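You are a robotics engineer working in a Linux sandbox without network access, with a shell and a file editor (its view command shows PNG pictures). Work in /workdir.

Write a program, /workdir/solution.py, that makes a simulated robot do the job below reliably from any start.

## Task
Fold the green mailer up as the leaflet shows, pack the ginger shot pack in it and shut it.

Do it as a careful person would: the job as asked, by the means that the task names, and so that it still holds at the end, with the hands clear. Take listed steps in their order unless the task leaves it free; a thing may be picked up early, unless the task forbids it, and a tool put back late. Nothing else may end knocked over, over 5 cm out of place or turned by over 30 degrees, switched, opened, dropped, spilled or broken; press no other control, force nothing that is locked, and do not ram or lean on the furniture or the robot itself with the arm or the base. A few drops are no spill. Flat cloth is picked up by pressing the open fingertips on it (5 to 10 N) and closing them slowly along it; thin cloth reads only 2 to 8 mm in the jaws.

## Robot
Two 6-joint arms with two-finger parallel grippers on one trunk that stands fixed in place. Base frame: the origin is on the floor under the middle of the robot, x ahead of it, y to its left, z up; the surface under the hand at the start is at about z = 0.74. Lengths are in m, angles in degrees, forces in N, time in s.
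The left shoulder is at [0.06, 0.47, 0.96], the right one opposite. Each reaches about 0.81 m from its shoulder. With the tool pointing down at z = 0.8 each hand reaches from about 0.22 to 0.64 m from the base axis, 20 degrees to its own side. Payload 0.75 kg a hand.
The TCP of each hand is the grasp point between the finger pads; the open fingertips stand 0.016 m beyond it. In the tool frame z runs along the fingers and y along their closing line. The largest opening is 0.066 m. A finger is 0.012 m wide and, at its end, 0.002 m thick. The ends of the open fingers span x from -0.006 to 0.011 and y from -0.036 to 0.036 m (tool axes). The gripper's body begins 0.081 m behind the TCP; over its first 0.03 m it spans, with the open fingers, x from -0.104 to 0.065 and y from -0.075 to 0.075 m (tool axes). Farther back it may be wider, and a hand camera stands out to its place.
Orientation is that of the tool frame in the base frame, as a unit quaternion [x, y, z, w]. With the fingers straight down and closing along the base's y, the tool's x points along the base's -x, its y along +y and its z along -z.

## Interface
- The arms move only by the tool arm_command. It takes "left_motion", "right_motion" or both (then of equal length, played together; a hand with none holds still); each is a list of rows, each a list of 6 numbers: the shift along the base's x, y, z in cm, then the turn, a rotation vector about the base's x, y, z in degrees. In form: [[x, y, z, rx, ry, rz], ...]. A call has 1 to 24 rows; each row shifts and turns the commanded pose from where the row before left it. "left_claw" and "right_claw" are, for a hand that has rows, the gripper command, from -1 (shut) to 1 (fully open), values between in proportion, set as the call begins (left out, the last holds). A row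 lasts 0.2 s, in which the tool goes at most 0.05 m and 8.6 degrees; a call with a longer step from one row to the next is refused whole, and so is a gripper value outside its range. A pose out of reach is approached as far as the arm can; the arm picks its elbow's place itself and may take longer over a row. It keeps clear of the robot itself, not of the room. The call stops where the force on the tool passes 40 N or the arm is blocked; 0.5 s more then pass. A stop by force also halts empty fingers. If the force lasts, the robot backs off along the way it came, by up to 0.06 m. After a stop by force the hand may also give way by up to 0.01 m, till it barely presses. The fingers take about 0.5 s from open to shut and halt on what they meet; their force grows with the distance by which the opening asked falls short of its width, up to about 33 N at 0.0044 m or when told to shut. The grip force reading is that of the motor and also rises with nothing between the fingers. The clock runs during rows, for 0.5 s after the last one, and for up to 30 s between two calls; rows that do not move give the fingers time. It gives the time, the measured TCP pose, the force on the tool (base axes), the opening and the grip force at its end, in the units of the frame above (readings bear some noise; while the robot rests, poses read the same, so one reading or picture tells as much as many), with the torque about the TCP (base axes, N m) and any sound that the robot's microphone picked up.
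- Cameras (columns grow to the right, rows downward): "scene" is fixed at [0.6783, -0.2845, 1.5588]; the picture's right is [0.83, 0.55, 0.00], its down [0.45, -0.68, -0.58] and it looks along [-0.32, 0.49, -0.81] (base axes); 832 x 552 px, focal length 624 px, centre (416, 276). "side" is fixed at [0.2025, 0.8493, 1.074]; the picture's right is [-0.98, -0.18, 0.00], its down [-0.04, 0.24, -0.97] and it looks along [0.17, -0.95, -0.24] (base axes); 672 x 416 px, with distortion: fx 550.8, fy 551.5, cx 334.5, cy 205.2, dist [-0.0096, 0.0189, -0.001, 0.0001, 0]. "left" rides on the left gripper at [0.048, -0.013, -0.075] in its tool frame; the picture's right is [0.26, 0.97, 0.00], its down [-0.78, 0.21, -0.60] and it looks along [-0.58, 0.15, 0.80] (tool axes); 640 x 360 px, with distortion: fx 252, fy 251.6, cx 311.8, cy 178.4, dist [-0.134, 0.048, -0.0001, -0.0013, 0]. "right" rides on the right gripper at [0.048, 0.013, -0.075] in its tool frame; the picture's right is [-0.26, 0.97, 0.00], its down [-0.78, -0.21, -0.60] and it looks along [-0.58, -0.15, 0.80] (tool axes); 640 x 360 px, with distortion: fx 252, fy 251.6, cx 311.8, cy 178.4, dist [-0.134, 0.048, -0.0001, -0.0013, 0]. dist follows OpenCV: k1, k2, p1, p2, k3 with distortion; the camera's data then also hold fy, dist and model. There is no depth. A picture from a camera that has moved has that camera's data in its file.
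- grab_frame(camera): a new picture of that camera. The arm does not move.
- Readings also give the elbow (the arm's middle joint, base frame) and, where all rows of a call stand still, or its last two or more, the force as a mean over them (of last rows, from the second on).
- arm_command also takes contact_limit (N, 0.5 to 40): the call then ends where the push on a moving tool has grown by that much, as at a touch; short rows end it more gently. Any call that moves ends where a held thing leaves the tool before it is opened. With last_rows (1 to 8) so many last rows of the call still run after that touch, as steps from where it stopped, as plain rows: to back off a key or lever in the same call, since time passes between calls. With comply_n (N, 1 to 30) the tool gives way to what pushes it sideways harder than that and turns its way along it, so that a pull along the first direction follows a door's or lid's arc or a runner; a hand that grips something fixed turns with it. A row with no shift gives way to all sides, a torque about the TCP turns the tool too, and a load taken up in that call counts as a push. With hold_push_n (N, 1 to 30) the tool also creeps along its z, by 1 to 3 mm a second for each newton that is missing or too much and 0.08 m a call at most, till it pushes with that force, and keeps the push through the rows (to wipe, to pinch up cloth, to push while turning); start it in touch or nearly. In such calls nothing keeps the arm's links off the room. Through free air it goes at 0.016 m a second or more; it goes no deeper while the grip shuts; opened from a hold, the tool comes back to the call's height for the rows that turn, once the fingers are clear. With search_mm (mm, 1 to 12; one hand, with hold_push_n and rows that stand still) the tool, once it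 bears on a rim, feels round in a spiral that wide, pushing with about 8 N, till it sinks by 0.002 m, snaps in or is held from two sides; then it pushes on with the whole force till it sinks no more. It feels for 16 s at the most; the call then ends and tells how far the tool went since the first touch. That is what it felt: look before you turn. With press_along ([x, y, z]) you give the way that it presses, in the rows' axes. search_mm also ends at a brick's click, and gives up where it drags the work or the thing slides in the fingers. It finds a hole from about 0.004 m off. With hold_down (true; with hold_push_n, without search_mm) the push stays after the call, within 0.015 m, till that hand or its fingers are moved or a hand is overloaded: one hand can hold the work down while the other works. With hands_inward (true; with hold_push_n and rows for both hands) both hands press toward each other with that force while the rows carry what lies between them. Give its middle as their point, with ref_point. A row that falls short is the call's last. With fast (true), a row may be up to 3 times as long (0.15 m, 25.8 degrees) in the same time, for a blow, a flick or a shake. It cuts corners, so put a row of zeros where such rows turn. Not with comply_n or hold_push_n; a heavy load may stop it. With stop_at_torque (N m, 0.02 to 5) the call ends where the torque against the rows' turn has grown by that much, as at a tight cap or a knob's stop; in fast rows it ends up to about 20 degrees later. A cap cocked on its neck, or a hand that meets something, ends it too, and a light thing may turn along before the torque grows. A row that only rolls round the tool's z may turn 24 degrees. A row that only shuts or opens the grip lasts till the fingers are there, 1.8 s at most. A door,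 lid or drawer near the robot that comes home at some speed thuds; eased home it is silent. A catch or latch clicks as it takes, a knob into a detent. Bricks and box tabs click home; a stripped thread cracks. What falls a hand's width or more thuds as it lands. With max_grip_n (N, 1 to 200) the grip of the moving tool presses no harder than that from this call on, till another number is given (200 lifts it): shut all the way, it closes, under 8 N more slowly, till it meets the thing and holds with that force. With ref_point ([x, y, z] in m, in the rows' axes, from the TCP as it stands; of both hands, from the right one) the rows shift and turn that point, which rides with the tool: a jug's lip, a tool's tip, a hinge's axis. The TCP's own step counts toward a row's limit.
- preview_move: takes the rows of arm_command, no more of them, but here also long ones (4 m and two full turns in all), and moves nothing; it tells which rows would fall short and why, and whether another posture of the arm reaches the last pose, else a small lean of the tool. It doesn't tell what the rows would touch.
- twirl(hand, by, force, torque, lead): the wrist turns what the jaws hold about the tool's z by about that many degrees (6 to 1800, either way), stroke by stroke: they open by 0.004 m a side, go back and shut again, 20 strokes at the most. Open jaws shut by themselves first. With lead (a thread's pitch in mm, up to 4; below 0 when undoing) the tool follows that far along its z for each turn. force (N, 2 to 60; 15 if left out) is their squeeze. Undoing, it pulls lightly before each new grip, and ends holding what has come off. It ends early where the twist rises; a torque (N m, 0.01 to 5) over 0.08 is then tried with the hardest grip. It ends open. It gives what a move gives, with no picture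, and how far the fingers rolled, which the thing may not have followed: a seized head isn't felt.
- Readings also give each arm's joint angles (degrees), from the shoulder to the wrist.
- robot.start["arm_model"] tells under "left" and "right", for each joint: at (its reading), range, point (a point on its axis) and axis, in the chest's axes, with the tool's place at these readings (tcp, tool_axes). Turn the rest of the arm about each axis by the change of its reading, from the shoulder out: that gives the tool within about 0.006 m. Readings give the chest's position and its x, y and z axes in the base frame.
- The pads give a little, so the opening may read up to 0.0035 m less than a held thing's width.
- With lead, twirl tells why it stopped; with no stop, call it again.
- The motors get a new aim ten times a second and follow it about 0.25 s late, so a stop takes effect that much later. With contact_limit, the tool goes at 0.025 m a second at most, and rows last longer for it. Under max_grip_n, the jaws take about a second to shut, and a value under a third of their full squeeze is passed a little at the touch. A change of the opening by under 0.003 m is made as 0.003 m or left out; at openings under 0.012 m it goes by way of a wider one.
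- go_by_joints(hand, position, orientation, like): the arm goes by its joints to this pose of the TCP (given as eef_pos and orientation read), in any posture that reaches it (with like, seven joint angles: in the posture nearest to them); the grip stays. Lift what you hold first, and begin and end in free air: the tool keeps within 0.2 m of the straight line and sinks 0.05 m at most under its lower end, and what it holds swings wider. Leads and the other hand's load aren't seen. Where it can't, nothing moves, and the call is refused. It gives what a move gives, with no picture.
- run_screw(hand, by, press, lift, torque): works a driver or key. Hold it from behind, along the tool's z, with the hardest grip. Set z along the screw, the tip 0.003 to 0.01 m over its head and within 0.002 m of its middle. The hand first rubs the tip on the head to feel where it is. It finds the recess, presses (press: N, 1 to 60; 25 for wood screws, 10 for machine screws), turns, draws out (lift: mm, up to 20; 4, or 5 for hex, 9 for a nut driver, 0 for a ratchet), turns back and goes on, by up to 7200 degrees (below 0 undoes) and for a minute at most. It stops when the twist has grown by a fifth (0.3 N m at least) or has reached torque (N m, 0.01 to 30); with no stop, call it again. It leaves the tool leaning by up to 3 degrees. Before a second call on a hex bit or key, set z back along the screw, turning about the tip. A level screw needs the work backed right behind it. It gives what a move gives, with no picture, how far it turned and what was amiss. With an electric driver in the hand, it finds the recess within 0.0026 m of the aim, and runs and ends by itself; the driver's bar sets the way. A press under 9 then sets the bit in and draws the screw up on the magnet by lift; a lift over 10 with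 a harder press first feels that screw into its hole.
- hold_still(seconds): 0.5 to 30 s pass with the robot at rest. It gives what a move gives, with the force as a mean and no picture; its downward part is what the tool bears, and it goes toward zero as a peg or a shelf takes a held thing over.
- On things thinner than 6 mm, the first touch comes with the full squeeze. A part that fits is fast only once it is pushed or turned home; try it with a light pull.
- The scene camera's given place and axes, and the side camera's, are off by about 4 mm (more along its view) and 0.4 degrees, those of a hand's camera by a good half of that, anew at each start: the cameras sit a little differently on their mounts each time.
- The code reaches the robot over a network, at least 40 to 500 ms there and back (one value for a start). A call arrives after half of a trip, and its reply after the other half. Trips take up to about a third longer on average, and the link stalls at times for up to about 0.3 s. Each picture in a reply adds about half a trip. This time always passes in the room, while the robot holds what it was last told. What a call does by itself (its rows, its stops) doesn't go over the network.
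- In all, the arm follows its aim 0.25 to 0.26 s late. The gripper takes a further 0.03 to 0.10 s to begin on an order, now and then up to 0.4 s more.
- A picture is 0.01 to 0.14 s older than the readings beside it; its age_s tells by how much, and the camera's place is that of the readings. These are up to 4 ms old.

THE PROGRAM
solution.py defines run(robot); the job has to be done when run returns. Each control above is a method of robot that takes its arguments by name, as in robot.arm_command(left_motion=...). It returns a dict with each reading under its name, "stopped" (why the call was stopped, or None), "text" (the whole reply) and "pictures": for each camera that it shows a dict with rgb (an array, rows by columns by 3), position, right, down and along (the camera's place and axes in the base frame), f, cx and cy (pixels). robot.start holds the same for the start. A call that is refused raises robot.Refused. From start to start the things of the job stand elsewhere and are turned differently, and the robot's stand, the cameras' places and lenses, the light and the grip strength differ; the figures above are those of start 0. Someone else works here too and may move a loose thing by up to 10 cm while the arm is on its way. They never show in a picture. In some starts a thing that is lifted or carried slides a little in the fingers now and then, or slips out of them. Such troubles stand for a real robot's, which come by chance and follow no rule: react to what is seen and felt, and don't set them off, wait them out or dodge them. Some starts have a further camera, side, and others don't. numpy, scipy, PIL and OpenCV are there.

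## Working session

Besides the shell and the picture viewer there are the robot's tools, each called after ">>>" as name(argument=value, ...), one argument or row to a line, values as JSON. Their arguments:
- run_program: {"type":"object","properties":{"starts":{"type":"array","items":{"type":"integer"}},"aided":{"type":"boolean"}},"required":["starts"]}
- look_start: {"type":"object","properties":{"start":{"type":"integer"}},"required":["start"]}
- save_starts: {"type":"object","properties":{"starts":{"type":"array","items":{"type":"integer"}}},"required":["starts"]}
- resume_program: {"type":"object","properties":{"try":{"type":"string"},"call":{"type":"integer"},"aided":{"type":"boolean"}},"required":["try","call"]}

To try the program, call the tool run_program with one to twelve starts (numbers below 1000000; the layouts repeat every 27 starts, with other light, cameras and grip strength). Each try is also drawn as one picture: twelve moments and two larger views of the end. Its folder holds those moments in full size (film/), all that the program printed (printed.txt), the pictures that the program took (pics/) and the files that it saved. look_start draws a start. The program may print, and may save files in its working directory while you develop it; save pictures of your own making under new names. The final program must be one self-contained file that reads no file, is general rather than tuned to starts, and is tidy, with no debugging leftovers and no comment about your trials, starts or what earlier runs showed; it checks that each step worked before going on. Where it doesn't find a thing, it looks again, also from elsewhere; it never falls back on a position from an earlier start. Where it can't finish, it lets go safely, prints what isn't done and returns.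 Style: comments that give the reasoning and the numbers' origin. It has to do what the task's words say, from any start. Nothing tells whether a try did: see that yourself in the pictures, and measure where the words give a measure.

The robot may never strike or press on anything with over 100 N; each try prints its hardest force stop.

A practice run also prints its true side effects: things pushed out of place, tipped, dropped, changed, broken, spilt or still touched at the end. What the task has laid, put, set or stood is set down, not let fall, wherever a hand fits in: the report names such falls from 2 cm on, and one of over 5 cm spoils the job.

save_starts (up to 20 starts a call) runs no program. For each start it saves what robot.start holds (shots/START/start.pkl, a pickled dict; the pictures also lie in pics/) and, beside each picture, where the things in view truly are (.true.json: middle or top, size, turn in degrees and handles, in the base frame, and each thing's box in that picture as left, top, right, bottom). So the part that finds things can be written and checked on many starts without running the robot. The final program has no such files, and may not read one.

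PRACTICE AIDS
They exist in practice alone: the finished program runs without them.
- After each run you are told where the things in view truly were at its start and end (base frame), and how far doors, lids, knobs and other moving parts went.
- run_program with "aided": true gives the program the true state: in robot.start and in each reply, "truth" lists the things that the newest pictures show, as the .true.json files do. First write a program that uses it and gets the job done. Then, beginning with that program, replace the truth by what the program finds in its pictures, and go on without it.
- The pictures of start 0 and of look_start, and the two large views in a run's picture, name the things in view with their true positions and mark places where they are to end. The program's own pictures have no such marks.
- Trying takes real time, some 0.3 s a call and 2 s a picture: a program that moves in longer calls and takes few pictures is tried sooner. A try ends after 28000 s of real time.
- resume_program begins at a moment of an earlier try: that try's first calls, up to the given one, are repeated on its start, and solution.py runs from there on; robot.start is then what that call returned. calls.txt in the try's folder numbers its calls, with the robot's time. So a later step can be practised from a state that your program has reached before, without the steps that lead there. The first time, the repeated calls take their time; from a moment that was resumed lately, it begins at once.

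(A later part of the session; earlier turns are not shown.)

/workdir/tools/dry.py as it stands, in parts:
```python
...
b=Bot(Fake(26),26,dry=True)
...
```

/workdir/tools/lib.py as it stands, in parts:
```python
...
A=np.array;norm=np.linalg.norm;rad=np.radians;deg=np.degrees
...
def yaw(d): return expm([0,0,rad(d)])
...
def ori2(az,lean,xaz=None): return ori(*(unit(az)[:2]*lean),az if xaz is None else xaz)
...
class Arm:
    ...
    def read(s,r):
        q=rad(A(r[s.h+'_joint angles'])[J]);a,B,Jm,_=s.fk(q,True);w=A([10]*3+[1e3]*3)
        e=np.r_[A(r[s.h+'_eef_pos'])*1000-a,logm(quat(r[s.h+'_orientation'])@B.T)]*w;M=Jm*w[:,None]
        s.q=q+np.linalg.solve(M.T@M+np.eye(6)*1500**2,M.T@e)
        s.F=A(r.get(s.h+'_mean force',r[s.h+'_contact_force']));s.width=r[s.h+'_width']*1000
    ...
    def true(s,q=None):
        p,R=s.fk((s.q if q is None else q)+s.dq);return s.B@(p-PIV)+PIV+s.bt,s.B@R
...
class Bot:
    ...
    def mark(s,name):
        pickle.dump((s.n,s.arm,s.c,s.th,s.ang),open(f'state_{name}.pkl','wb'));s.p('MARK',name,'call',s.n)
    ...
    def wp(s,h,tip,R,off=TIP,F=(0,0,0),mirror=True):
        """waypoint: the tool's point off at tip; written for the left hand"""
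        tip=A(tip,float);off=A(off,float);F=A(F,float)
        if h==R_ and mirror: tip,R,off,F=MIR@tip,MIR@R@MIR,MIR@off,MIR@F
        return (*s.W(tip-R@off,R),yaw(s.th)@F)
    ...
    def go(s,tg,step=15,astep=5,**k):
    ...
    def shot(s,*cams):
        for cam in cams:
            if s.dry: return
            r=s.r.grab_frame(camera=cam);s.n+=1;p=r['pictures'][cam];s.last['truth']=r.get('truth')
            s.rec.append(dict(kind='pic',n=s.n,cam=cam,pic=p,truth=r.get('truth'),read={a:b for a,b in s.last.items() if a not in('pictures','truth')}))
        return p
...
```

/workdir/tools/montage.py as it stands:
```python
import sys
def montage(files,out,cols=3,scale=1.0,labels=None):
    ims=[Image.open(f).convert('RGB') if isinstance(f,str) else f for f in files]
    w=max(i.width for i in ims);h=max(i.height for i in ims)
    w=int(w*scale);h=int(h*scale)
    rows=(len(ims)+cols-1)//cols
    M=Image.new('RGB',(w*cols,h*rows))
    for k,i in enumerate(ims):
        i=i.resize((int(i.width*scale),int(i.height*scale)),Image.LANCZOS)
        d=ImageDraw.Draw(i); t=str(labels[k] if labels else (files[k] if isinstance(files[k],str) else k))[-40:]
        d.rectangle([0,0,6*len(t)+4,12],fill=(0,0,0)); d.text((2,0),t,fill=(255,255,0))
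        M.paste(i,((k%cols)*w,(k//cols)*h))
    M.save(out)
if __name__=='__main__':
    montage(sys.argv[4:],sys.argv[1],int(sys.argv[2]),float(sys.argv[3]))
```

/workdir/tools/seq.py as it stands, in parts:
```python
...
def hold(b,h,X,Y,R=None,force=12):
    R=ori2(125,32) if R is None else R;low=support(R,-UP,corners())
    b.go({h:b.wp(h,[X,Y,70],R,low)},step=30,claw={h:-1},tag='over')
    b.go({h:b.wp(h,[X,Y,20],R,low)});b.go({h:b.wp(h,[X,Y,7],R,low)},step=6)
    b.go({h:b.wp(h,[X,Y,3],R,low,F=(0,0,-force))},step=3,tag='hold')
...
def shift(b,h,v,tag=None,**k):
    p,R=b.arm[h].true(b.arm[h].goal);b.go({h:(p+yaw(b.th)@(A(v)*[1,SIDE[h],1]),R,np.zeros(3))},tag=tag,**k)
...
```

```bash
cd /workdir; cat tools/seq.py; cat tools/dry.py tools/sol.sh tools/last.sh; cat tools/model.py
```

```text
from lib import *
def support(R,d,C):
    """the tip's corner that leads in the direction d"""
    v=C@R.T@d;return C[v>v.max()-.3].mean(0)
def hold(b,h,X,Y,R=None,force=12):
    R=ori2(125,32) if R is None else R;low=support(R,-UP,corners())
    b.go({h:b.wp(h,[X,Y,70],R,low)},step=30,claw={h:-1},tag='over')
    b.go({h:b.wp(h,[X,Y,20],R,low)});b.go({h:b.wp(h,[X,Y,7],R,low)},step=6)
    b.go({h:b.wp(h,[X,Y,3],R,low,F=(0,0,-force))},step=3,tag='hold')
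def unhold(b,h,back=(0,0,70)):
    p,R=b.arm[h].true(b.arm[h].goal);v=yaw(b.th)@(A(back)*[1,SIDE[h],1])
    b.go({h:[(p+[0,0,10],R,np.zeros(3)),(p+v,R,np.zeros(3))]},tag='unhold')
def swing(pivot,out,a,flat):
    """where a point of a flat panel goes as it turns up by a about the hinge through pivot; out points from the hinge to the panel"""
    M=expm(np.cross(out,UP)*rad(a));return pivot+M@(A(flat,float)-pivot),M

def truth(b,k,guess):
    if b.dry: b.ang[k]=guess
    else: b.ang.update(true_angles(b.last['truth']))
    return b.ang.get(k,guess)
def shift(b,h,v,tag=None,**k):
    p,R=b.arm[h].true(b.arm[h].goal);b.go({h:(p+yaw(b.th)@(A(v)*[1,SIDE[h],1]),R,np.zeros(3))},tag=tag,**k)
def give(b,h,F):
    """how far the free tip would move under the push F"""
    a=b.arm[h];Jm=a.fk(a.goal,True)[2][:3];M=yaw(b.th)@np.diag([1,SIDE[h],1]);return M.T@Jm@(Jm.T@M@F/STIFF)
def catch(b,h,e,d,R,N):
    """set the pad of the open finger against the edge point e, down on the table"""
    C=corners(66,1 if R[:,1]@d<0 else -1);lead=support(R,d,C);lift=(R@lead)[2]-(C@R.T)[:,2].min();e=A(e,float)+UP*lift
    b.go({h:b.wp(h,e-d*22+UP*45,R,lead)},step=30,claw={h:1})
    b.go({h:b.wp(h,e-d*20+UP*15,R,lead)})
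    b.go({h:b.wp(h,e-d*14+UP*5,R,lead)},step=5)
    b.go({h:b.wp(h,e-d*6+UP*2,R,lead)},step=4,tag='near')
    b.go({h:[b.wp(h,e+UP*.3,R,lead),b.wp(h,e+UP*.3,R,lead,F=d*N)]},step=3,tag='edge')
    b.go({h:b.wp(h,e,R,lead,F=d*N-UP*5)},step=3,tag='seat')
    b.p(f'  stall {(b.where(h,lead)-e)@d:.1f} z {(b.where(h,lead)-e)[2]:.1f} free {give(b,h,d*N)@d:.1f}')
    if not b.dry: e=e+d*np.clip((b.where(h,lead)-e)@d,-3,1)
    return e,lead
def back_wall(b):
    h=L;o=R_;b.go({h:b.wp(h,[150,170,150],ori(0,10,110))},step=30,claw={h:1})
    hold(b,o,-15,15,ori2(120,35,90),force=15);b.relocate()
    d=-unit(15);R=ori(*(unit(20)*7+unit(110)*20)[:2],118);N=4.5
    e,lead=catch(b,h,(189,93,0),d,R,N);piv=A([52.5,0,1.4]);out=unit(0)
    def at(a,flat,R,off,N=0):
        p,M=swing(piv,out,a,flat);return b.wp(h,p,R,off,F=M@d*N)
    for a0,a1 in((0,4),(4,10),(10,20),(20,30),(30,45)):
        b.ang['back']=a1
        b.go({h:[at(a,e,expm([0,-rad(a*.55),0])@R,lead,N) for a in np.linspace(a0,a1,4)[1:]]},step=8,tag=a1,still=0)
    b.shot('side')
    shift(b,h,(9,3,9),'off');b.mark('a')
    shift(b,h,(0,70,10),'off');b.shot('side')
def back_wall2(b):
    h=L;o=R_;piv=A([52.5,0,1.4]);out=unit(0);d=-unit(90)
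    def at(a,flat,R,off=TIP,N=0):
        p,M=swing(piv,out,a,flat);return b.wp(h,p,R,off,F=M@d*N)
    a0=truth(b,'back',20);R=ori2(80,45)
    if a0<10: return
    b.go({h:[at(a0+10,[165,150,0],R),at(5,[165,140,0],R)]},step=20,tag='beside',claw={h:-1})
    b.go({h:at(5,[165,106,0],R)},tag='under',free=False)
    R2=ori2(60,40)
    b.ang['back']=50;b.go({h:[at(a,[165,106,-3],R) for a in(15,25,35,45)]},step=10,tag=45,free=False)
    b.ang['back']=90;b.go({h:[at(55,[165,104,-3],R),at(65,[165,100,-3],ori2(70,42)),at(75,[165,95,-3],R2),at(88,[165,90,-3],R2)]},step=10,tag=90,free=False)
    f=A([165,90,-3.]);R2=ori2(80,30)
    b.ang['back']=125;b.go({h:[at(a,f,R2) for a in(100,110,118,125)]},step=12,tag=125,free=False)
    b.shot('side','scene')
    unhold(b,o,(-30,110,40))
    b.ang['back']=165;b.go({h:[at(a,f,R2) for a in(135,145,155,165)]},step=12,tag=165,free=False)
    b.ang['back']=172;b.go({h:[at(a,f,R2) for a in(170,174)]},step=6,tag=174,free=False)
    b.shot('side','scene');b.mark('b')
    for a1 in(150,125,100,75):
        b.ang['back']=max(a1,90);b.go({h:[at(a,f,R2) for a in(a1+16,a1+8,a1)]},step=15,tag=a1,free=False)
    b.shot('side','scene');b.mark('c')
def drag(b,c,th,Y=110,force=6):
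    R=ori2(125,25);low=support(R,-UP,corners());both=lambda z,F=0:{h:b.wp(h,[-10,Y,z],R,low,F=(0,0,-F)) for h in SIDE}
    b.go(both(70),step=30,claw={L:-1,R_:-1},tag='over');b.go(both(20));b.go(both(7),step=6);b.go(both(3,force),step=3,tag='press')
    c0,t0=b.c.copy(),b.th;c=A([*c,740.]);n=int(max(norm(c-c0)/10,abs(th-t0)/3))+1;P={h:[] for h in SIDE}
    for t in np.arange(1,n+1)/n:
        b.c,b.th=c0+(c-c0)*t,t0+(th-t0)*t
        for h,w in both(3,force).items(): P[h].append(w)
    b.go(P,tag='dragged');b.go({h:[both(13)[h],both(70)[h]] for h in SIDE},tag='up')
    if not b.dry: b.relocate()
import sys,os; sys.path.insert(0,'/workdir/tools');os.chdir('/tmp')
from seq import *
b=Bot(Fake(26),26,dry=True)
try:
    for f in sys.argv[1:]: b.p('==',f);eval(f if '(' in f else f+'(b)')
finally: print(open('log.txt').read())
#!/bin/bash
# sol.sh "stages" [run mark]
st="None"; [ -n "$2" ] && st="pickle.load(open('/workdir/runs/$2/state_$3.pkl','rb'))" && grep "MARK $3 " /workdir/runs/$2/log.txt
cat > /workdir/solution.py <<E
import sys; sys.path.insert(0,'/workdir/tools')
from seq import *
def run(robot):
    b=Bot(robot,26,$st)
    try: $1
    finally: b.save()
E
#!/bin/bash
# show the newest run's log and a montage of its pictures
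d=$(ls -dt /workdir/runs/*/ | head -1); echo $d; cut -c1-260 $d/log.txt | tail -${1:-80}; tail -5 $d/printed.txt | cut -c1-300
f=$(ls $d/pics/*.png | grep -v /000_ | tail -${2:-12}); [ -n "$f" ] && python3 /workdir/tools/montage.py /workdir/view/a.png ${3:-3} ${4:-0.75} $f
import numpy as np, cv2
from kin import rodr
def _sym(half): return half+[(x,-y) for x,y in half[::-1]]
PANELS={}  # name: (parent, pivot, axis, outline)  flat coordinates in mm
PANELS['base']=(None,(0,0),(0,0),_sym([(52.5,88.2),(-52.5,88.2)]))
PANELS['front']=('base',(-52.5,0),(0,1),_sym([(-52.5,85),(-100.3,85),(-100.3,10.5),(-92.8,7.5),(-89.8,0.01)]))
PANELS['back']=('base',(52.5,0),(0,-1),_sym([(100.6,85),(52.5,85)]))
PANELS['lid']=('back',(100.6,0),(0,-1),_sym([(202.3,77.2),(100.6,77.2)]))
PANELS['tuck']=('lid',(202.3,0),(0,-1),_sym([(244.2,52),(242.7,60),(238.3,66.5),(232,70.8),(224,72.4),(202.3,72.4)]))
for n,s in(('L',1),('R',-1)):
    m=lambda P,sx=1:[(x*sx,y*s) for x,y in P]
    ear=[(98,85),(96,108.5),(81.7,132.6),(59,132.6),(56,129),(56,85)]
    PANELS['bear'+n]=('back',(0,85*s),(s,0),m(ear))
    PANELS['fear'+n]=('front',(0,85*s),(s,0),m(ear,-1))
    PANELS['outer'+n]=('base',(0,88.2*s),(s,0),m([(53.5,88.2),(53.5,136.2),(-53.5,136.2),(-53.5,88.2)]))
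    PANELS['top'+n]=('outer'+n,(0,136.2*s),(s,0),m([(50.3,136.2),(49.8,143.1),(-49.8,143.1),(-50.3,136.2)]))
    PANELS['inner'+n]=('top'+n,(0,143.1*s),(s,0),m([(49.8,143.1),(46.3,187.7),(-46.3,187.7),(-49.8,143.1)]))
    PANELS['wing'+n]=('lid',(0,77.2*s),(s,0),m([(194.7,77.2),(180.9,115.4),(146,115.4),(125.4,104),(112.7,94.6),(105.2,84.5),(102,77.2)]))
ZH=1.4
def frames(ang):
    F={}
    for k,(par,pv,ax,_) in PANELS.items():
        if par is None: F[k]=(np.eye(3),np.zeros(3));continue
        R0,t0=F[par];R=rodr((*ax,0),np.radians(ang.get(k,0)));c=np.array([*pv,ZH])
        F[k]=(R0@R,R0@(c-R@c)+t0)
    return F
def polys(ang,z=ZH):
    F=frames(ang);return {k:np.c_[np.array(v[3]),np.full(len(v[3]),z)]@F[k][0].T+F[k][1] for k,v in PANELS.items()}
TN={'front':'front wall','back':'back wall','lid':'lid','tuck':'tuck flap'}
for n,w in(('L','left'),('R','right')):
    TN.update({'bear'+n:w+' back ear','fear'+n:w+' front ear','outer'+n:w+' outer wall','top'+n:w+' wall top','inner'+n:w+' inner wall','wing'+n:w+' lid wing'})
def true_angles(things):
    T={t['name']:t for t in things};return {k:T['green mailer '+v]['now'] for k,v in TN.items() if 'green mailer '+v in T}
def draw(img,cam,c,th,ang,project,col=(255,255,0)):
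    R=rodr((0,0,1),th)
    for k,P in polys(ang).items():
        P=np.vstack([np.linspace(a,b,6) for a,b in zip(P,np.roll(P,-1,0))])/1000@R.T+np.r_[c[:2],.74]
        d=P-cam['position'];ok=(d@cam['along'])/np.linalg.norm(d,axis=1)>.5
        uv=project(cam,P)
        for i in range(len(P)-1):
            if ok[i] and ok[i+1]: cv2.line(img,tuple((uv[i]*8).astype(int).tolist()),tuple((uv[i+1]*8).astype(int).tolist()),col,1,cv2.LINE_AA,3)
```

>>> run_program(
  starts=[26],
  aided=true,
)

```text
start 26: the program ran to its end; ended at 38 s after 20 calls; force stops 0; side effects: gift is still touched; picture: runs/018_start26/film.png
truly, at the start (base frame, m): green mailer middle [0.358, 0.054, 0.741], turned -93.0 degrees; ginger shot pack middle [0.537, -0.212, 0.758], turned 97.0 degrees; green mailer inside top [0.362, 0.054, 0.743], turned -93.0 degrees; kale wad middle [0.481, -0.35, 0.764], turned -85.0 degrees; pineapple cube middle [0.41, -0.375, 0.764], turned -111.0 degrees; green mailer right inner wall middle [0.35, -0.112, 0.741], turned to 0.0 degrees (shut 90.0, open 0.0); green mailer right wall top middle [0.351, -0.085, 0.741], turned to 0.0 degrees (shut 90.0, open 0.0); kale wad middle [0.477, -0.407, 0.764], turned -98.0 degrees; pineapple cube middle [0.405, -0.435, 0.764], turned -97.0 degrees; green mailer right back ear middle [0.428, -0.057, 0.741], turned to 0.0 degrees (shut 90.0, open 0.0); green mailer right outer wall middle [0.353, -0.058, 0.741], turned to 0.0 degrees (shut 90.0, open 0.0); green mailer front wall middle [0.282, 0.058, 0.741], turned to 0.0 degrees (shut 90.0, open 0.0); small chopping board middle [0.445, -0.435, 0.746], turned -90.0 degrees; green mailer left front ear middle [0.288, 0.165, 0.741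], turned to -0.0 degrees (shut 90.0, open 0.0); green mailer right lid wing middle [0.506, -0.047, 0.741], turned to 0.0 degrees (shut 90.0, open 0.0); green mailer right front ear middle [0.278, -0.05, 0.741], turned to -0.0 degrees (shut 90.0, open 0.0)
truly, at the end (base frame, m): green mailer middle [0.356, 0.055, 0.741], turned -92.0 degrees; ginger shot pack middle [0.537, -0.212, 0.758], turned 97.0 degrees; green mailer inside top [0.36, 0.055, 0.743], turned -92.0 degrees; green mailer front wall middle [0.28, 0.057, 0.742], turned to 0.0 degrees (shut 90.0, open 0.0); green mailer back wall middle [0.433, 0.053, 0.745], turned to 8.3 degrees (shut 90.0, open 0.0); green mailer right outer wall middle [0.353, -0.057, 0.742], turned to 0.0 degrees (shut 90.0, open 0.0); green mailer right front ear middle [0.278, -0.05, 0.742], turned to 0.0 degrees (shut 90.0, open 0.0); green mailer left lid wing middle [0.511, 0.145, 0.754], turned to 0.5 degrees (shut 90.0, open 0.0); green mailer right wall top middle [0.353, -0.084, 0.742], turned to -0.0 degrees (shut 90.0, open 0.0); green mailer left outer wall middle [0.36, 0.168, 0.742], turned to 0.1 degrees (shut 90.0, open 0.0); green mailer right back ear middle [0.428, -0.054, 0.745], turned to 0.0 degrees (shut 90.0, open 0.0); green mailer left back ear middle [0.434, 0.161, 0.745], turned to 0.0 degrees (shut 90.0, open 0.0); green mailer left front ear middle [0.284, 0.165, 0.742], turned to 0.0 degrees (shut 90.0, open 0.0); green mailer right inner wall middle [0.352, -0.111, 0.742], turned to -0.0 degrees (shut 90.0, open 0.0); green mailer left wall top middle [0.36, 0.195, 0.742], turned to -0.0 degrees (shut 90.0, open 0.0); green mailer lid middle [0.507, 0.051, 0.754], turned to -1.9 degrees (shut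 90.0, open 0.0)
truly, parts that move: green mailer right inner wall turns from 90 (shut) to 0 (open) degrees: 0 at the start, 0 to 0 on the way, -0 at the end; green mailer right wall top turns from 90 (shut) to 0 (open) degrees: 0 at the start, 0 to 0 on the way, -0 at the end; green mailer right back ear turns from 90 (shut) to 0 (open) degrees: 0 at the start, 0 to 0 on the way, 0 at the end; green mailer right outer wall turns from 90 (shut) to 0 (open) degrees: 0 at the start, 0 to 0 on the way, 0 at the end; green mailer front wall turns from 90 (shut) to 0 (open) degrees: 0 at the start, 0 to 0 on the way, 0 at the end; green mailer left front ear turns from 90 (shut) to 0 (open) degrees: -0 at the start, -0 to -0 on the way, 0 at the end; green mailer right lid wing turns from 90 (shut) to 0 (open) degrees: 0 at the start, 0 to 0 on the way, 0 at the end; green mailer right front ear turns from 90 (shut) to 0 (open) degrees: -0 at the start, -0 to -0 on the way, 0 at the end
```

```bash
cd /workdir; tools/last.sh 60 9 3 0.7
```

```text
/workdir/runs/018_start26/
2 over r(-13,11,70) e(-0.5,-0.8,-2.6) F(-2,-5,1) | 0,0,1 0 0 
5 hold r(-13,11,6) e(0.2,0.1,-0.2) F(-4,-4,16) | -0,1,1 0 0 
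9 near l(170,79,8) e(2.3,2.5,-1.0) F(8,-3,-1) | 0,0,1 0 0 
10 edge l(163,75,8) e(0.6,0.2,0.9) F(6,0,-0) | 0,0,1 0 0 
11 seat l(162,75,9) e(-0.2,0.4,1.2) F(6,0,1) | 0,0,1 0 0 
  stall -0.1 z 1.5 free 7.8
12 4 l(160,77,12) e(-1.3,1.8,-4.1) F(11,-3,-4) | -1,-0,1 1 0 
13 10 l(158,77,25) e(-1.8,2.6,-3.8) F(11,-2,-2) | -1,-0,1 1 0 back=5 lid=4
14 20 l(152,78,44) e(-1.4,2.9,-4.5) F(11,-2,-1) | -1,-0,1 1 0 back=11 lid=10 wingL=4
15 30 l(142,79,62) e(-1.5,4.1,-5.7) F(10,-2,-1) | -1,-0,1 1 0 back=17 lid=14 wingL=6
16 45 l(121,79,89) e(-1.4,4.3,-3.6) F(8,-1,1) | -2,-0,1 1 0 back=32
18 off l(129,79,99) e(-2.2,0.9,-2.3) F(-1,-0,-2) | -2,-0,1 1 0 back=8 lid=-2 wingL=0
MARK a call 18
19 off l(128,149,107) e(-2.9,0.7,-4.1) F(4,-3,-2) | -2,-0,1 1 0 
```

```bash
cd /workdir; python3 - <<'E'
import re
s=open('tools/seq.py').read()
s=s.replace("for a0,a1 in((0,4),(4,10),(10,20),(20,30),(30,45)):","for a0,a1 in((0,10),(10,30),(30,45),(45,58)):")
s=s.replace("    b.shot('side')\n    shift(b,h,(9,3,9),'off');b.mark('a')\n    shift(b,h,(0,70,10),'off');b.shot('side')","    shift(b,h,(7,3,12),'off');b.mark('a')\n    shift(b,h,(0,70,10),'off')")
open('tools/seq.py','w').write(s)
E
python3 tools/dry.py back_wall back_wall2 | cut -c1-170
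```

```text
== back_wall
None l 15 table 209 hands 169 card 221 reach 541 wrist 76 [ 27.  36.  66.   5.  76. -48.]
over r 19 table 105 hands 147 card 103 reach 487 wrist 19 [ 61.  36.  91.  -5.  19. -18.]
None r 4 table 55 hands 152 card 53 reach 466 wrist 13 [ 61.  42.  91.  -9.  13. -14.]
None r 3 table 42 hands 164 card 40 reach 466 wrist 11 [ 61.  43.  91. -10.  11. -12.]
hold r 4 table 38 hands 169 card 36 reach 467 wrist 11 [ 61.  44.  90. -11.  11. -12.]
None l 5 table 100 hands 126 card 103 reach 569 wrist 67 [ 30.  56.  52.  16.  67. -42.]
None l 3 table 70 hands 119 card 73 reach 568 wrist 63 [ 30.  58.  53.  17.  63. -44.]
None l 3 table 60 hands 112 card 63 reach 565 wrist 61 [ 31.  58.  55.  17.  61. -44.]
near l 3 table 57 hands 105 card 59 reach 559 wrist 59 [ 31.  57.  58.  18.  59. -44.]
edge l 5 table 55 hands 99 card 57 reach 554 wrist 58 [ 32.  56.  60.  18.  58. -45.]
seat l 2 table 55 hands 99 card 57 reach 551 wrist 58 [ 32.  56.  60.  18.  58. -45.]
  stall 0.0 z 0.0 free 7.8
10 l 4 table 59 hands 90 card 58 reach 548 wrist 51 [ 33.  50.  69.  16.  51. -45.]
30 l 6 table 84 hands 76 card 59 reach 525 wrist 36 [ 36.  38.  84.  12.  36. -44.]
45 l 6 table 115 hands 59 card 60 reach 480 wrist 25 [ 39.  30.  96.   6.  25. -39.]
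58 l 6 table 129 hands 33 card 61 reach 442 wrist 15 [ 43.  24. 106. -11.  15. -23.]
off l 2 table 141 hands 37 card 64 reach 418 wrist 16 [ 42.  23. 104.  -8.  17. -26.]
MARK a call 0
off l 5 table 149 hands 50 card 101 reach 410 wrist 16 [ 33.  16. 113.  12.  16. -53.]
== back_wall2
beside l 13 table 30 hands 98 card 58 reach 533 wrist 19 [  17.   57.   68.   46.   66. -113.]
under l 3 table 30 hands 174 card 34 reach 541 wrist 65 [  20.   58.   65.   47.   65. -109.]
45 l 8 table 38 hands 148 card 44 reach 539 wrist 65 [  21.   45.   76.   47.   65. -108.]
90 l 11 table 104 hands 115 card 38 reach 517 wrist 65 [  27.   38.   80.   37.   75. -112.]
125 l 11 table 139 hands 64 card 38 reach 487 wrist 48 [ 36.  22. 108.  35.  48. -94.]
unhold r 12 table 40 hands 58 card 27 reach 467 wrist 1 [ 58.  24. 120. -38.   1.  13.]
165 l 8 table 78 hands 119 card 55 reach 394 wrist 36 [  40.   25.  119.   48.   36. -107.]
174 l 4 table 61 hands 119 card 53 reach 356 wrist 34 [  40.   28.  120.   52.   34. -111.]
MARK b call 0
150 l 6 table 68 hands 119 card 51 reach 369 wrist 35 [  39.   22.  116.   42.   40. -101.]
125 l 6 table 112 hands 123 card 38 reach 402 wrist 41 [ 36.  22. 108.  35.  48. -94.]
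100 l 6 table 143 hands 138 card 27 reach 444 wrist 49 [ 33.  26.  97.  31.  55. -91.]
75 l 6 table 152 hands 159 card 28 reach 486 wrist 56 [ 30.  34.  85.  30.  60. -90.]
MARK c call 0
```

```bash
cd /workdir; python3 - <<'E'
s=open('tools/seq.py').read()
s=s.replace("""def unhold(b,h,back=(0,0,70)):
    p,R=b.arm[h].true(b.arm[h].goal);v=yaw(b.th)@(A(back)*[1,SIDE[h],1])
    b.go({h:[(p+[0,0,10],R,np.zeros(3)),(p+v,R,np.zeros(3))]},tag='unhold')""",
"""def unhold(b,h,back=(0,0,70),R2=None):
    p,R=b.arm[h].true(b.arm[h].goal);v=yaw(b.th)@(A(back)*[1,SIDE[h],1])
    R2=R if R2 is None else b.wp(h,[0,0,0],R2)[1]
    b.go({h:[(p+[0,0,10],R,np.zeros(3)),(p+v,R2,np.zeros(3))]},tag='unhold')""")
s=s.replace("unhold(b,o,(-30,110,40))","unhold(b,o,(-10,130,40),ori2(100,15,100))")
s=s.replace("hold(b,o,-15,15,ori2(120,35,90),force=15)","hold(b,o,-15,15,ori2(105,35,90),force=15)")
open('tools/seq.py','w').write(s)
E
python3 tools/dry.py back_wall back_wall2 | cut -c1-170 | grep -v None
```

```text
== back_wall
over r 19 table 107 hands 140 card 106 reach 486 wrist 22 [ 57.  36.  90.  25.  22. -47.]
hold r 4 table 40 hands 158 card 39 reach 469 wrist 14 [ 57.  44.  90.  37.  14. -60.]
near l 3 table 57 hands 95 card 59 reach 559 wrist 59 [ 31.  57.  58.  18.  59. -44.]
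edge l 5 table 55 hands 90 card 57 reach 554 wrist 58 [ 32.  56.  60.  18.  58. -45.]
seat l 2 table 55 hands 90 card 57 reach 551 wrist 58 [ 32.  56.  60.  18.  58. -45.]
  stall 0.0 z 0.0 free 7.8
10 l 4 table 59 hands 83 card 58 reach 548 wrist 51 [ 33.  50.  69.  16.  51. -45.]
30 l 6 table 84 hands 73 card 59 reach 525 wrist 36 [ 36.  38.  84.  12.  36. -44.]
45 l 6 table 115 hands 45 card 60 reach 480 wrist 25 [ 39.  30.  96.   6.  25. -39.]
58 l 6 table 129 hands 18 card 61 reach 442 wrist 15 [ 43.  24. 106. -11.  15. -23.]
off l 2 table 141 hands 24 card 64 reach 418 wrist 16 [ 42.  23. 104.  -8.  17. -26.]
MARK a call 0
off l 5 table 149 hands 40 card 101 reach 410 wrist 16 [ 33.  16. 113.  12.  16. -53.]
== back_wall2
beside l 13 table 30 hands 99 card 58 reach 533 wrist 19 [  17.   57.   68.   46.   66. -113.]
under l 3 table 30 hands 170 card 34 reach 541 wrist 65 [  20.   58.   65.   47.   65. -109.]
45 l 8 table 38 hands 144 card 44 reach 539 wrist 65 [  21.   45.   76.   47.   65. -108.]
90 l 11 table 104 hands 111 card 38 reach 517 wrist 65 [  27.   38.   80.   37.   75. -112.]
125 l 11 table 139 hands 66 card 38 reach 487 wrist 48 [ 36.  22. 108.  35.  48. -94.]
unhold r 13 table 42 hands 60 card 19 reach 469 wrist 15 [ 51.  28. 105.  14.  34. -33.]
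165 l 8 table 78 hands 98 card 55 reach 394 wrist 36 [  40.   25.  119.   48.   36. -107.]
174 l 4 table 61 hands 98 card 53 reach 356 wrist 34 [  40.   28.  120.   52.   34. -111.]
MARK b call 0
150 l 6 table 68 hands 98 card 51 reach 369 wrist 35 [  39.   22.  116.   42.   40. -101.]
125 l 6 table 112 hands 106 card 38 reach 402 wrist 41 [ 36.  22. 108.  35.  48. -94.]
100 l 6 table 143 hands 121 card 27 reach 444 wrist 49 [ 33.  26.  97.  31.  55. -91.]
75 l 6 table 152 hands 132 card 28 reach 486 wrist 56 [ 30.  34.  85.  30.  60. -90.]
MARK c call 0
```

```bash
cd /workdir; sed -i 's/hold(b,o,-15,15,ori2(105,35,90),force=15)/hold(b,o,-15,25,ori2(120,35,90),force=15)/' tools/seq.py; python3 tools/dry.py back_wall back_wall2 | cut -c1-170 | grep -E "^(58|unhold|hold)"
```

```text
hold r 4 table 38 hands 174 card 37 reach 458 wrist 10 [ 61.  43.  93. -11.  10. -12.]
58 l 6 table 129 hands 36 card 61 reach 442 wrist 15 [ 43.  24. 106. -11.  15. -23.]
unhold r 13 table 40 hands 65 card 27 reach 458 wrist 10 [ 51.  27. 107.  15.  33. -34.]
```

>>> run_program(
  starts=[26],
  aided=true,
)

```text
start 26: the program ran to its end; ended at 72 s after 35 calls; force stops 0; side effects: none; picture: runs/019_start26/film.png
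truly, at the start (base frame, m): green mailer middle [0.358, 0.054, 0.741], turned -93.0 degrees; ginger shot pack middle [0.537, -0.212, 0.758], turned 97.0 degrees; green mailer inside top [0.362, 0.054, 0.743], turned -93.0 degrees; kale wad middle [0.481, -0.35, 0.764], turned -85.0 degrees; pineapple cube middle [0.41, -0.375, 0.764], turned -111.0 degrees; green mailer right inner wall middle [0.35, -0.112, 0.741], turned to 0.0 degrees (shut 90.0, open 0.0); green mailer right wall top middle [0.351, -0.085, 0.741], turned to 0.0 degrees (shut 90.0, open 0.0); kale wad middle [0.477, -0.407, 0.764], turned -98.0 degrees; pineapple cube middle [0.405, -0.435, 0.764], turned -97.0 degrees; green mailer right back ear middle [0.428, -0.057, 0.741], turned to 0.0 degrees (shut 90.0, open 0.0); green mailer right outer wall middle [0.353, -0.058, 0.741], turned to 0.0 degrees (shut 90.0, open 0.0); green mailer front wall middle [0.282, 0.058, 0.741], turned to 0.0 degrees (shut 90.0, open 0.0); small chopping board middle [0.445, -0.435, 0.746], turned -90.0 degrees; green mailer left front ear middle [0.288, 0.165, 0.741], turned to -0.0 degrees (shut 90.0, open 0.0); green mailer right lid wing middle [0.506, -0.047, 0.741], turned to 0.0 degrees (shut 90.0, open 0.0); green mailer right front ear middle [0.278, -0.05, 0.741], turned to -0.0 degrees (shut 90.0, open 0.0)
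truly, at the end (base frame, m): green mailer middle [0.358, 0.052, 0.742], turned -93.0 degrees; ginger shot pack middle [0.537, -0.212, 0.758], turned 97.0 degrees; green mailer inside top [0.362, 0.052, 0.743], turned -93.0 degrees; green mailer right inner wall middle [0.349, -0.114, 0.742], turned to -0.0 degrees (shut 90.0, open 0.0); green mailer right wall top middle [0.35, -0.087, 0.742], turned to -0.0 degrees (shut 90.0, open 0.0); green mailer right outer wall middle [0.352, -0.06, 0.742], turned to 0.1 degrees (shut 90.0, open 0.0); green mailer right front ear middle [0.277, -0.051, 0.742], turned to 0.0 degrees (shut 90.0, open 0.0); green mailer left lid wing middle [0.512, 0.137, 0.766], turned to 22.3 degrees (shut 90.0, open 0.0); green mailer left back ear middle [0.438, 0.156, 0.746], turned to 0.0 degrees (shut 90.0, open 0.0); green mailer right back ear middle [0.426, -0.059, 0.746], turned to 0.0 degrees (shut 90.0, open 0.0); green mailer left outer wall middle [0.364, 0.165, 0.742], turned to 0.0 degrees (shut 90.0, open 0.0); green mailer back wall middle [0.434, 0.048, 0.746], turned to 11.2 degrees (shut 90.0, open 0.0); green mailer left wall top middle [0.365, 0.192, 0.742], turned to -0.0 degrees (shut 90.0, open 0.0); green mailer lid middle [0.507, 0.044, 0.76], turned to -1.2 degrees (shut 90.0, open 0.0); green mailer left inner wall middle [0.367, 0.219, 0.742], turned to -0.0 degrees (shut 90.0, open 0.0); green mailer front wall middle [0.281, 0.057, 0.742], turned to 0.0 degrees (shut 90.0, open 0.0)
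truly, parts that move: green mailer right inner wall turns from 90 (shut) to 0 (open) degrees: 0 at the start, 0 to 0 on the way, -0 at the end; green mailer right wall top turns from 90 (shut) to 0 (open) degrees: 0 at the start, 0 to 0 on the way, -0 at the end; green mailer right back ear turns from 90 (shut) to 0 (open) degrees: 0 at the start, 0 to 0 on the way, 0 at the end; green mailer right outer wall turns from 90 (shut) to 0 (open) degrees: 0 at the start, 0 to 0.1 on the way, 0.1 at the end; green mailer front wall turns from 90 (shut) to 0 (open) degrees: 0 at the start, 0 to 0 on the way, 0 at the end; green mailer left front ear turns from 90 (shut) to 0 (open) degrees: -0 at the start, -0 to -0 on the way, 0 at the end; green mailer right lid wing turns from 90 (shut) to 0 (open) degrees: 0 at the start, 0 to 0 on the way, 0 at the end; green mailer right front ear turns from 90 (shut) to 0 (open) degrees: -0 at the start, -0 to -0 on the way, 0 at the end
```

```bash
cd /workdir; tools/last.sh 60 6 3 0.7
```

```text
/workdir/runs/019_start26/
2 over r(-14,21,71) e(-0.7,-0.5,-1.8) F(-2,-4,1) | 0,0,1 0 0 
5 hold r(-13,21,6) e(0.4,-0.2,0.2) F(-2,-4,20) | -0,1,1 0 0 
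9 near l(169,78,9) e(1.0,1.7,-0.6) F(7,-4,-2) | 0,0,1 0 0 
10 edge l(162,75,8) e(0.2,-0.2,0.7) F(5,0,-2) | 0,0,1 0 0 
11 seat l(162,75,8) e(0.1,-0.1,0.9) F(10,-1,2) | 0,0,1 0 0 
  stall -0.2 z 1.2 free 7.8
12 10 l(158,77,26) e(-1.5,1.6,-2.4) F(10,-2,-2) | -1,-0,1 1 0 back=6 lid=4
13 30 l(142,78,63) e(-1.7,3.2,-4.5) F(8,-4,-2) | -1,-0,1 1 0 back=18 lid=13 wingL=6
14 45 l(121,78,89) e(-1.4,3.2,-3.2) F(8,-2,0) | -2,-0,1 1 0 back=33
15 58 l(92,75,99) e(-7.7,0.3,-9.6) F(4,-3,-1) | -2,-0,1 1 0 back=10 lid=-2 wingL=1
16 off l(104,78,119) e(-1.9,-0.1,-1.7) F(0,-0,-3) | -2,-0,1 1 0 
MARK a call 16
17 off l(105,149,129) e(-1.3,1.3,-1.6) F(3,-3,-1) | -2,-0,1 1 0 
18 beside l(170,136,15) e(5.0,-3.7,5.5) F(-4,1,2) | -2,-0,1 1 0 
19 under l(170,115,10) e(5.7,8.5,0.2) F(-3,6,2) | 0,-1,1 0 0 wingL=-1
20 45 l(139,114,72) e(3.5,7.9,-5.5) F(6,2,-4) | 0,-1,1 0 0 back=33 lid=5 wingL=20
21 90 l(61,91,112) e(-0.2,1.5,-2.1) F(5,-3,-1) | 0,-1,1 0 0 back=11 wingL=22
22 125 l(-9,93,95) e(-0.4,2.9,-1.2) F(5,-2,-2) | 0,-1,1 0 0 lid=-1
25 unhold r(-26,159,44) e(1.3,2.2,-0.3) F(2,3,-2) | 0,-3,2 0 0 
26 165 l(-58,92,31) e(-2.9,2.3,-3.6) F(0,-0,2) | 0,-3,2 0 0 
27 174 l(-61,93,13) e(-1.9,2.7,-4.1) F(-0,0,2) | 0,-3,2 0 0 
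MARK b call 29
30 150 l(-43,91,62) e(0.1,1.4,0.1) F(-1,-0,-2) | 0,-3,2 0 0 
31 125 l(-9,91,93) e(-0.3,1.2,-2.7) F(-3,2,0) | 0,-3,2 0 0 
32 100 l(37,91,111) e(0.1,1.2,-2.4) F(-3,2,1) | 0,-3,2 0 0 
33 75 l(86,91,108) e(-0.3,1.5,-1.2) F(-4,2,1) | 0,-3,2 0 0 
MARK c call 35
```

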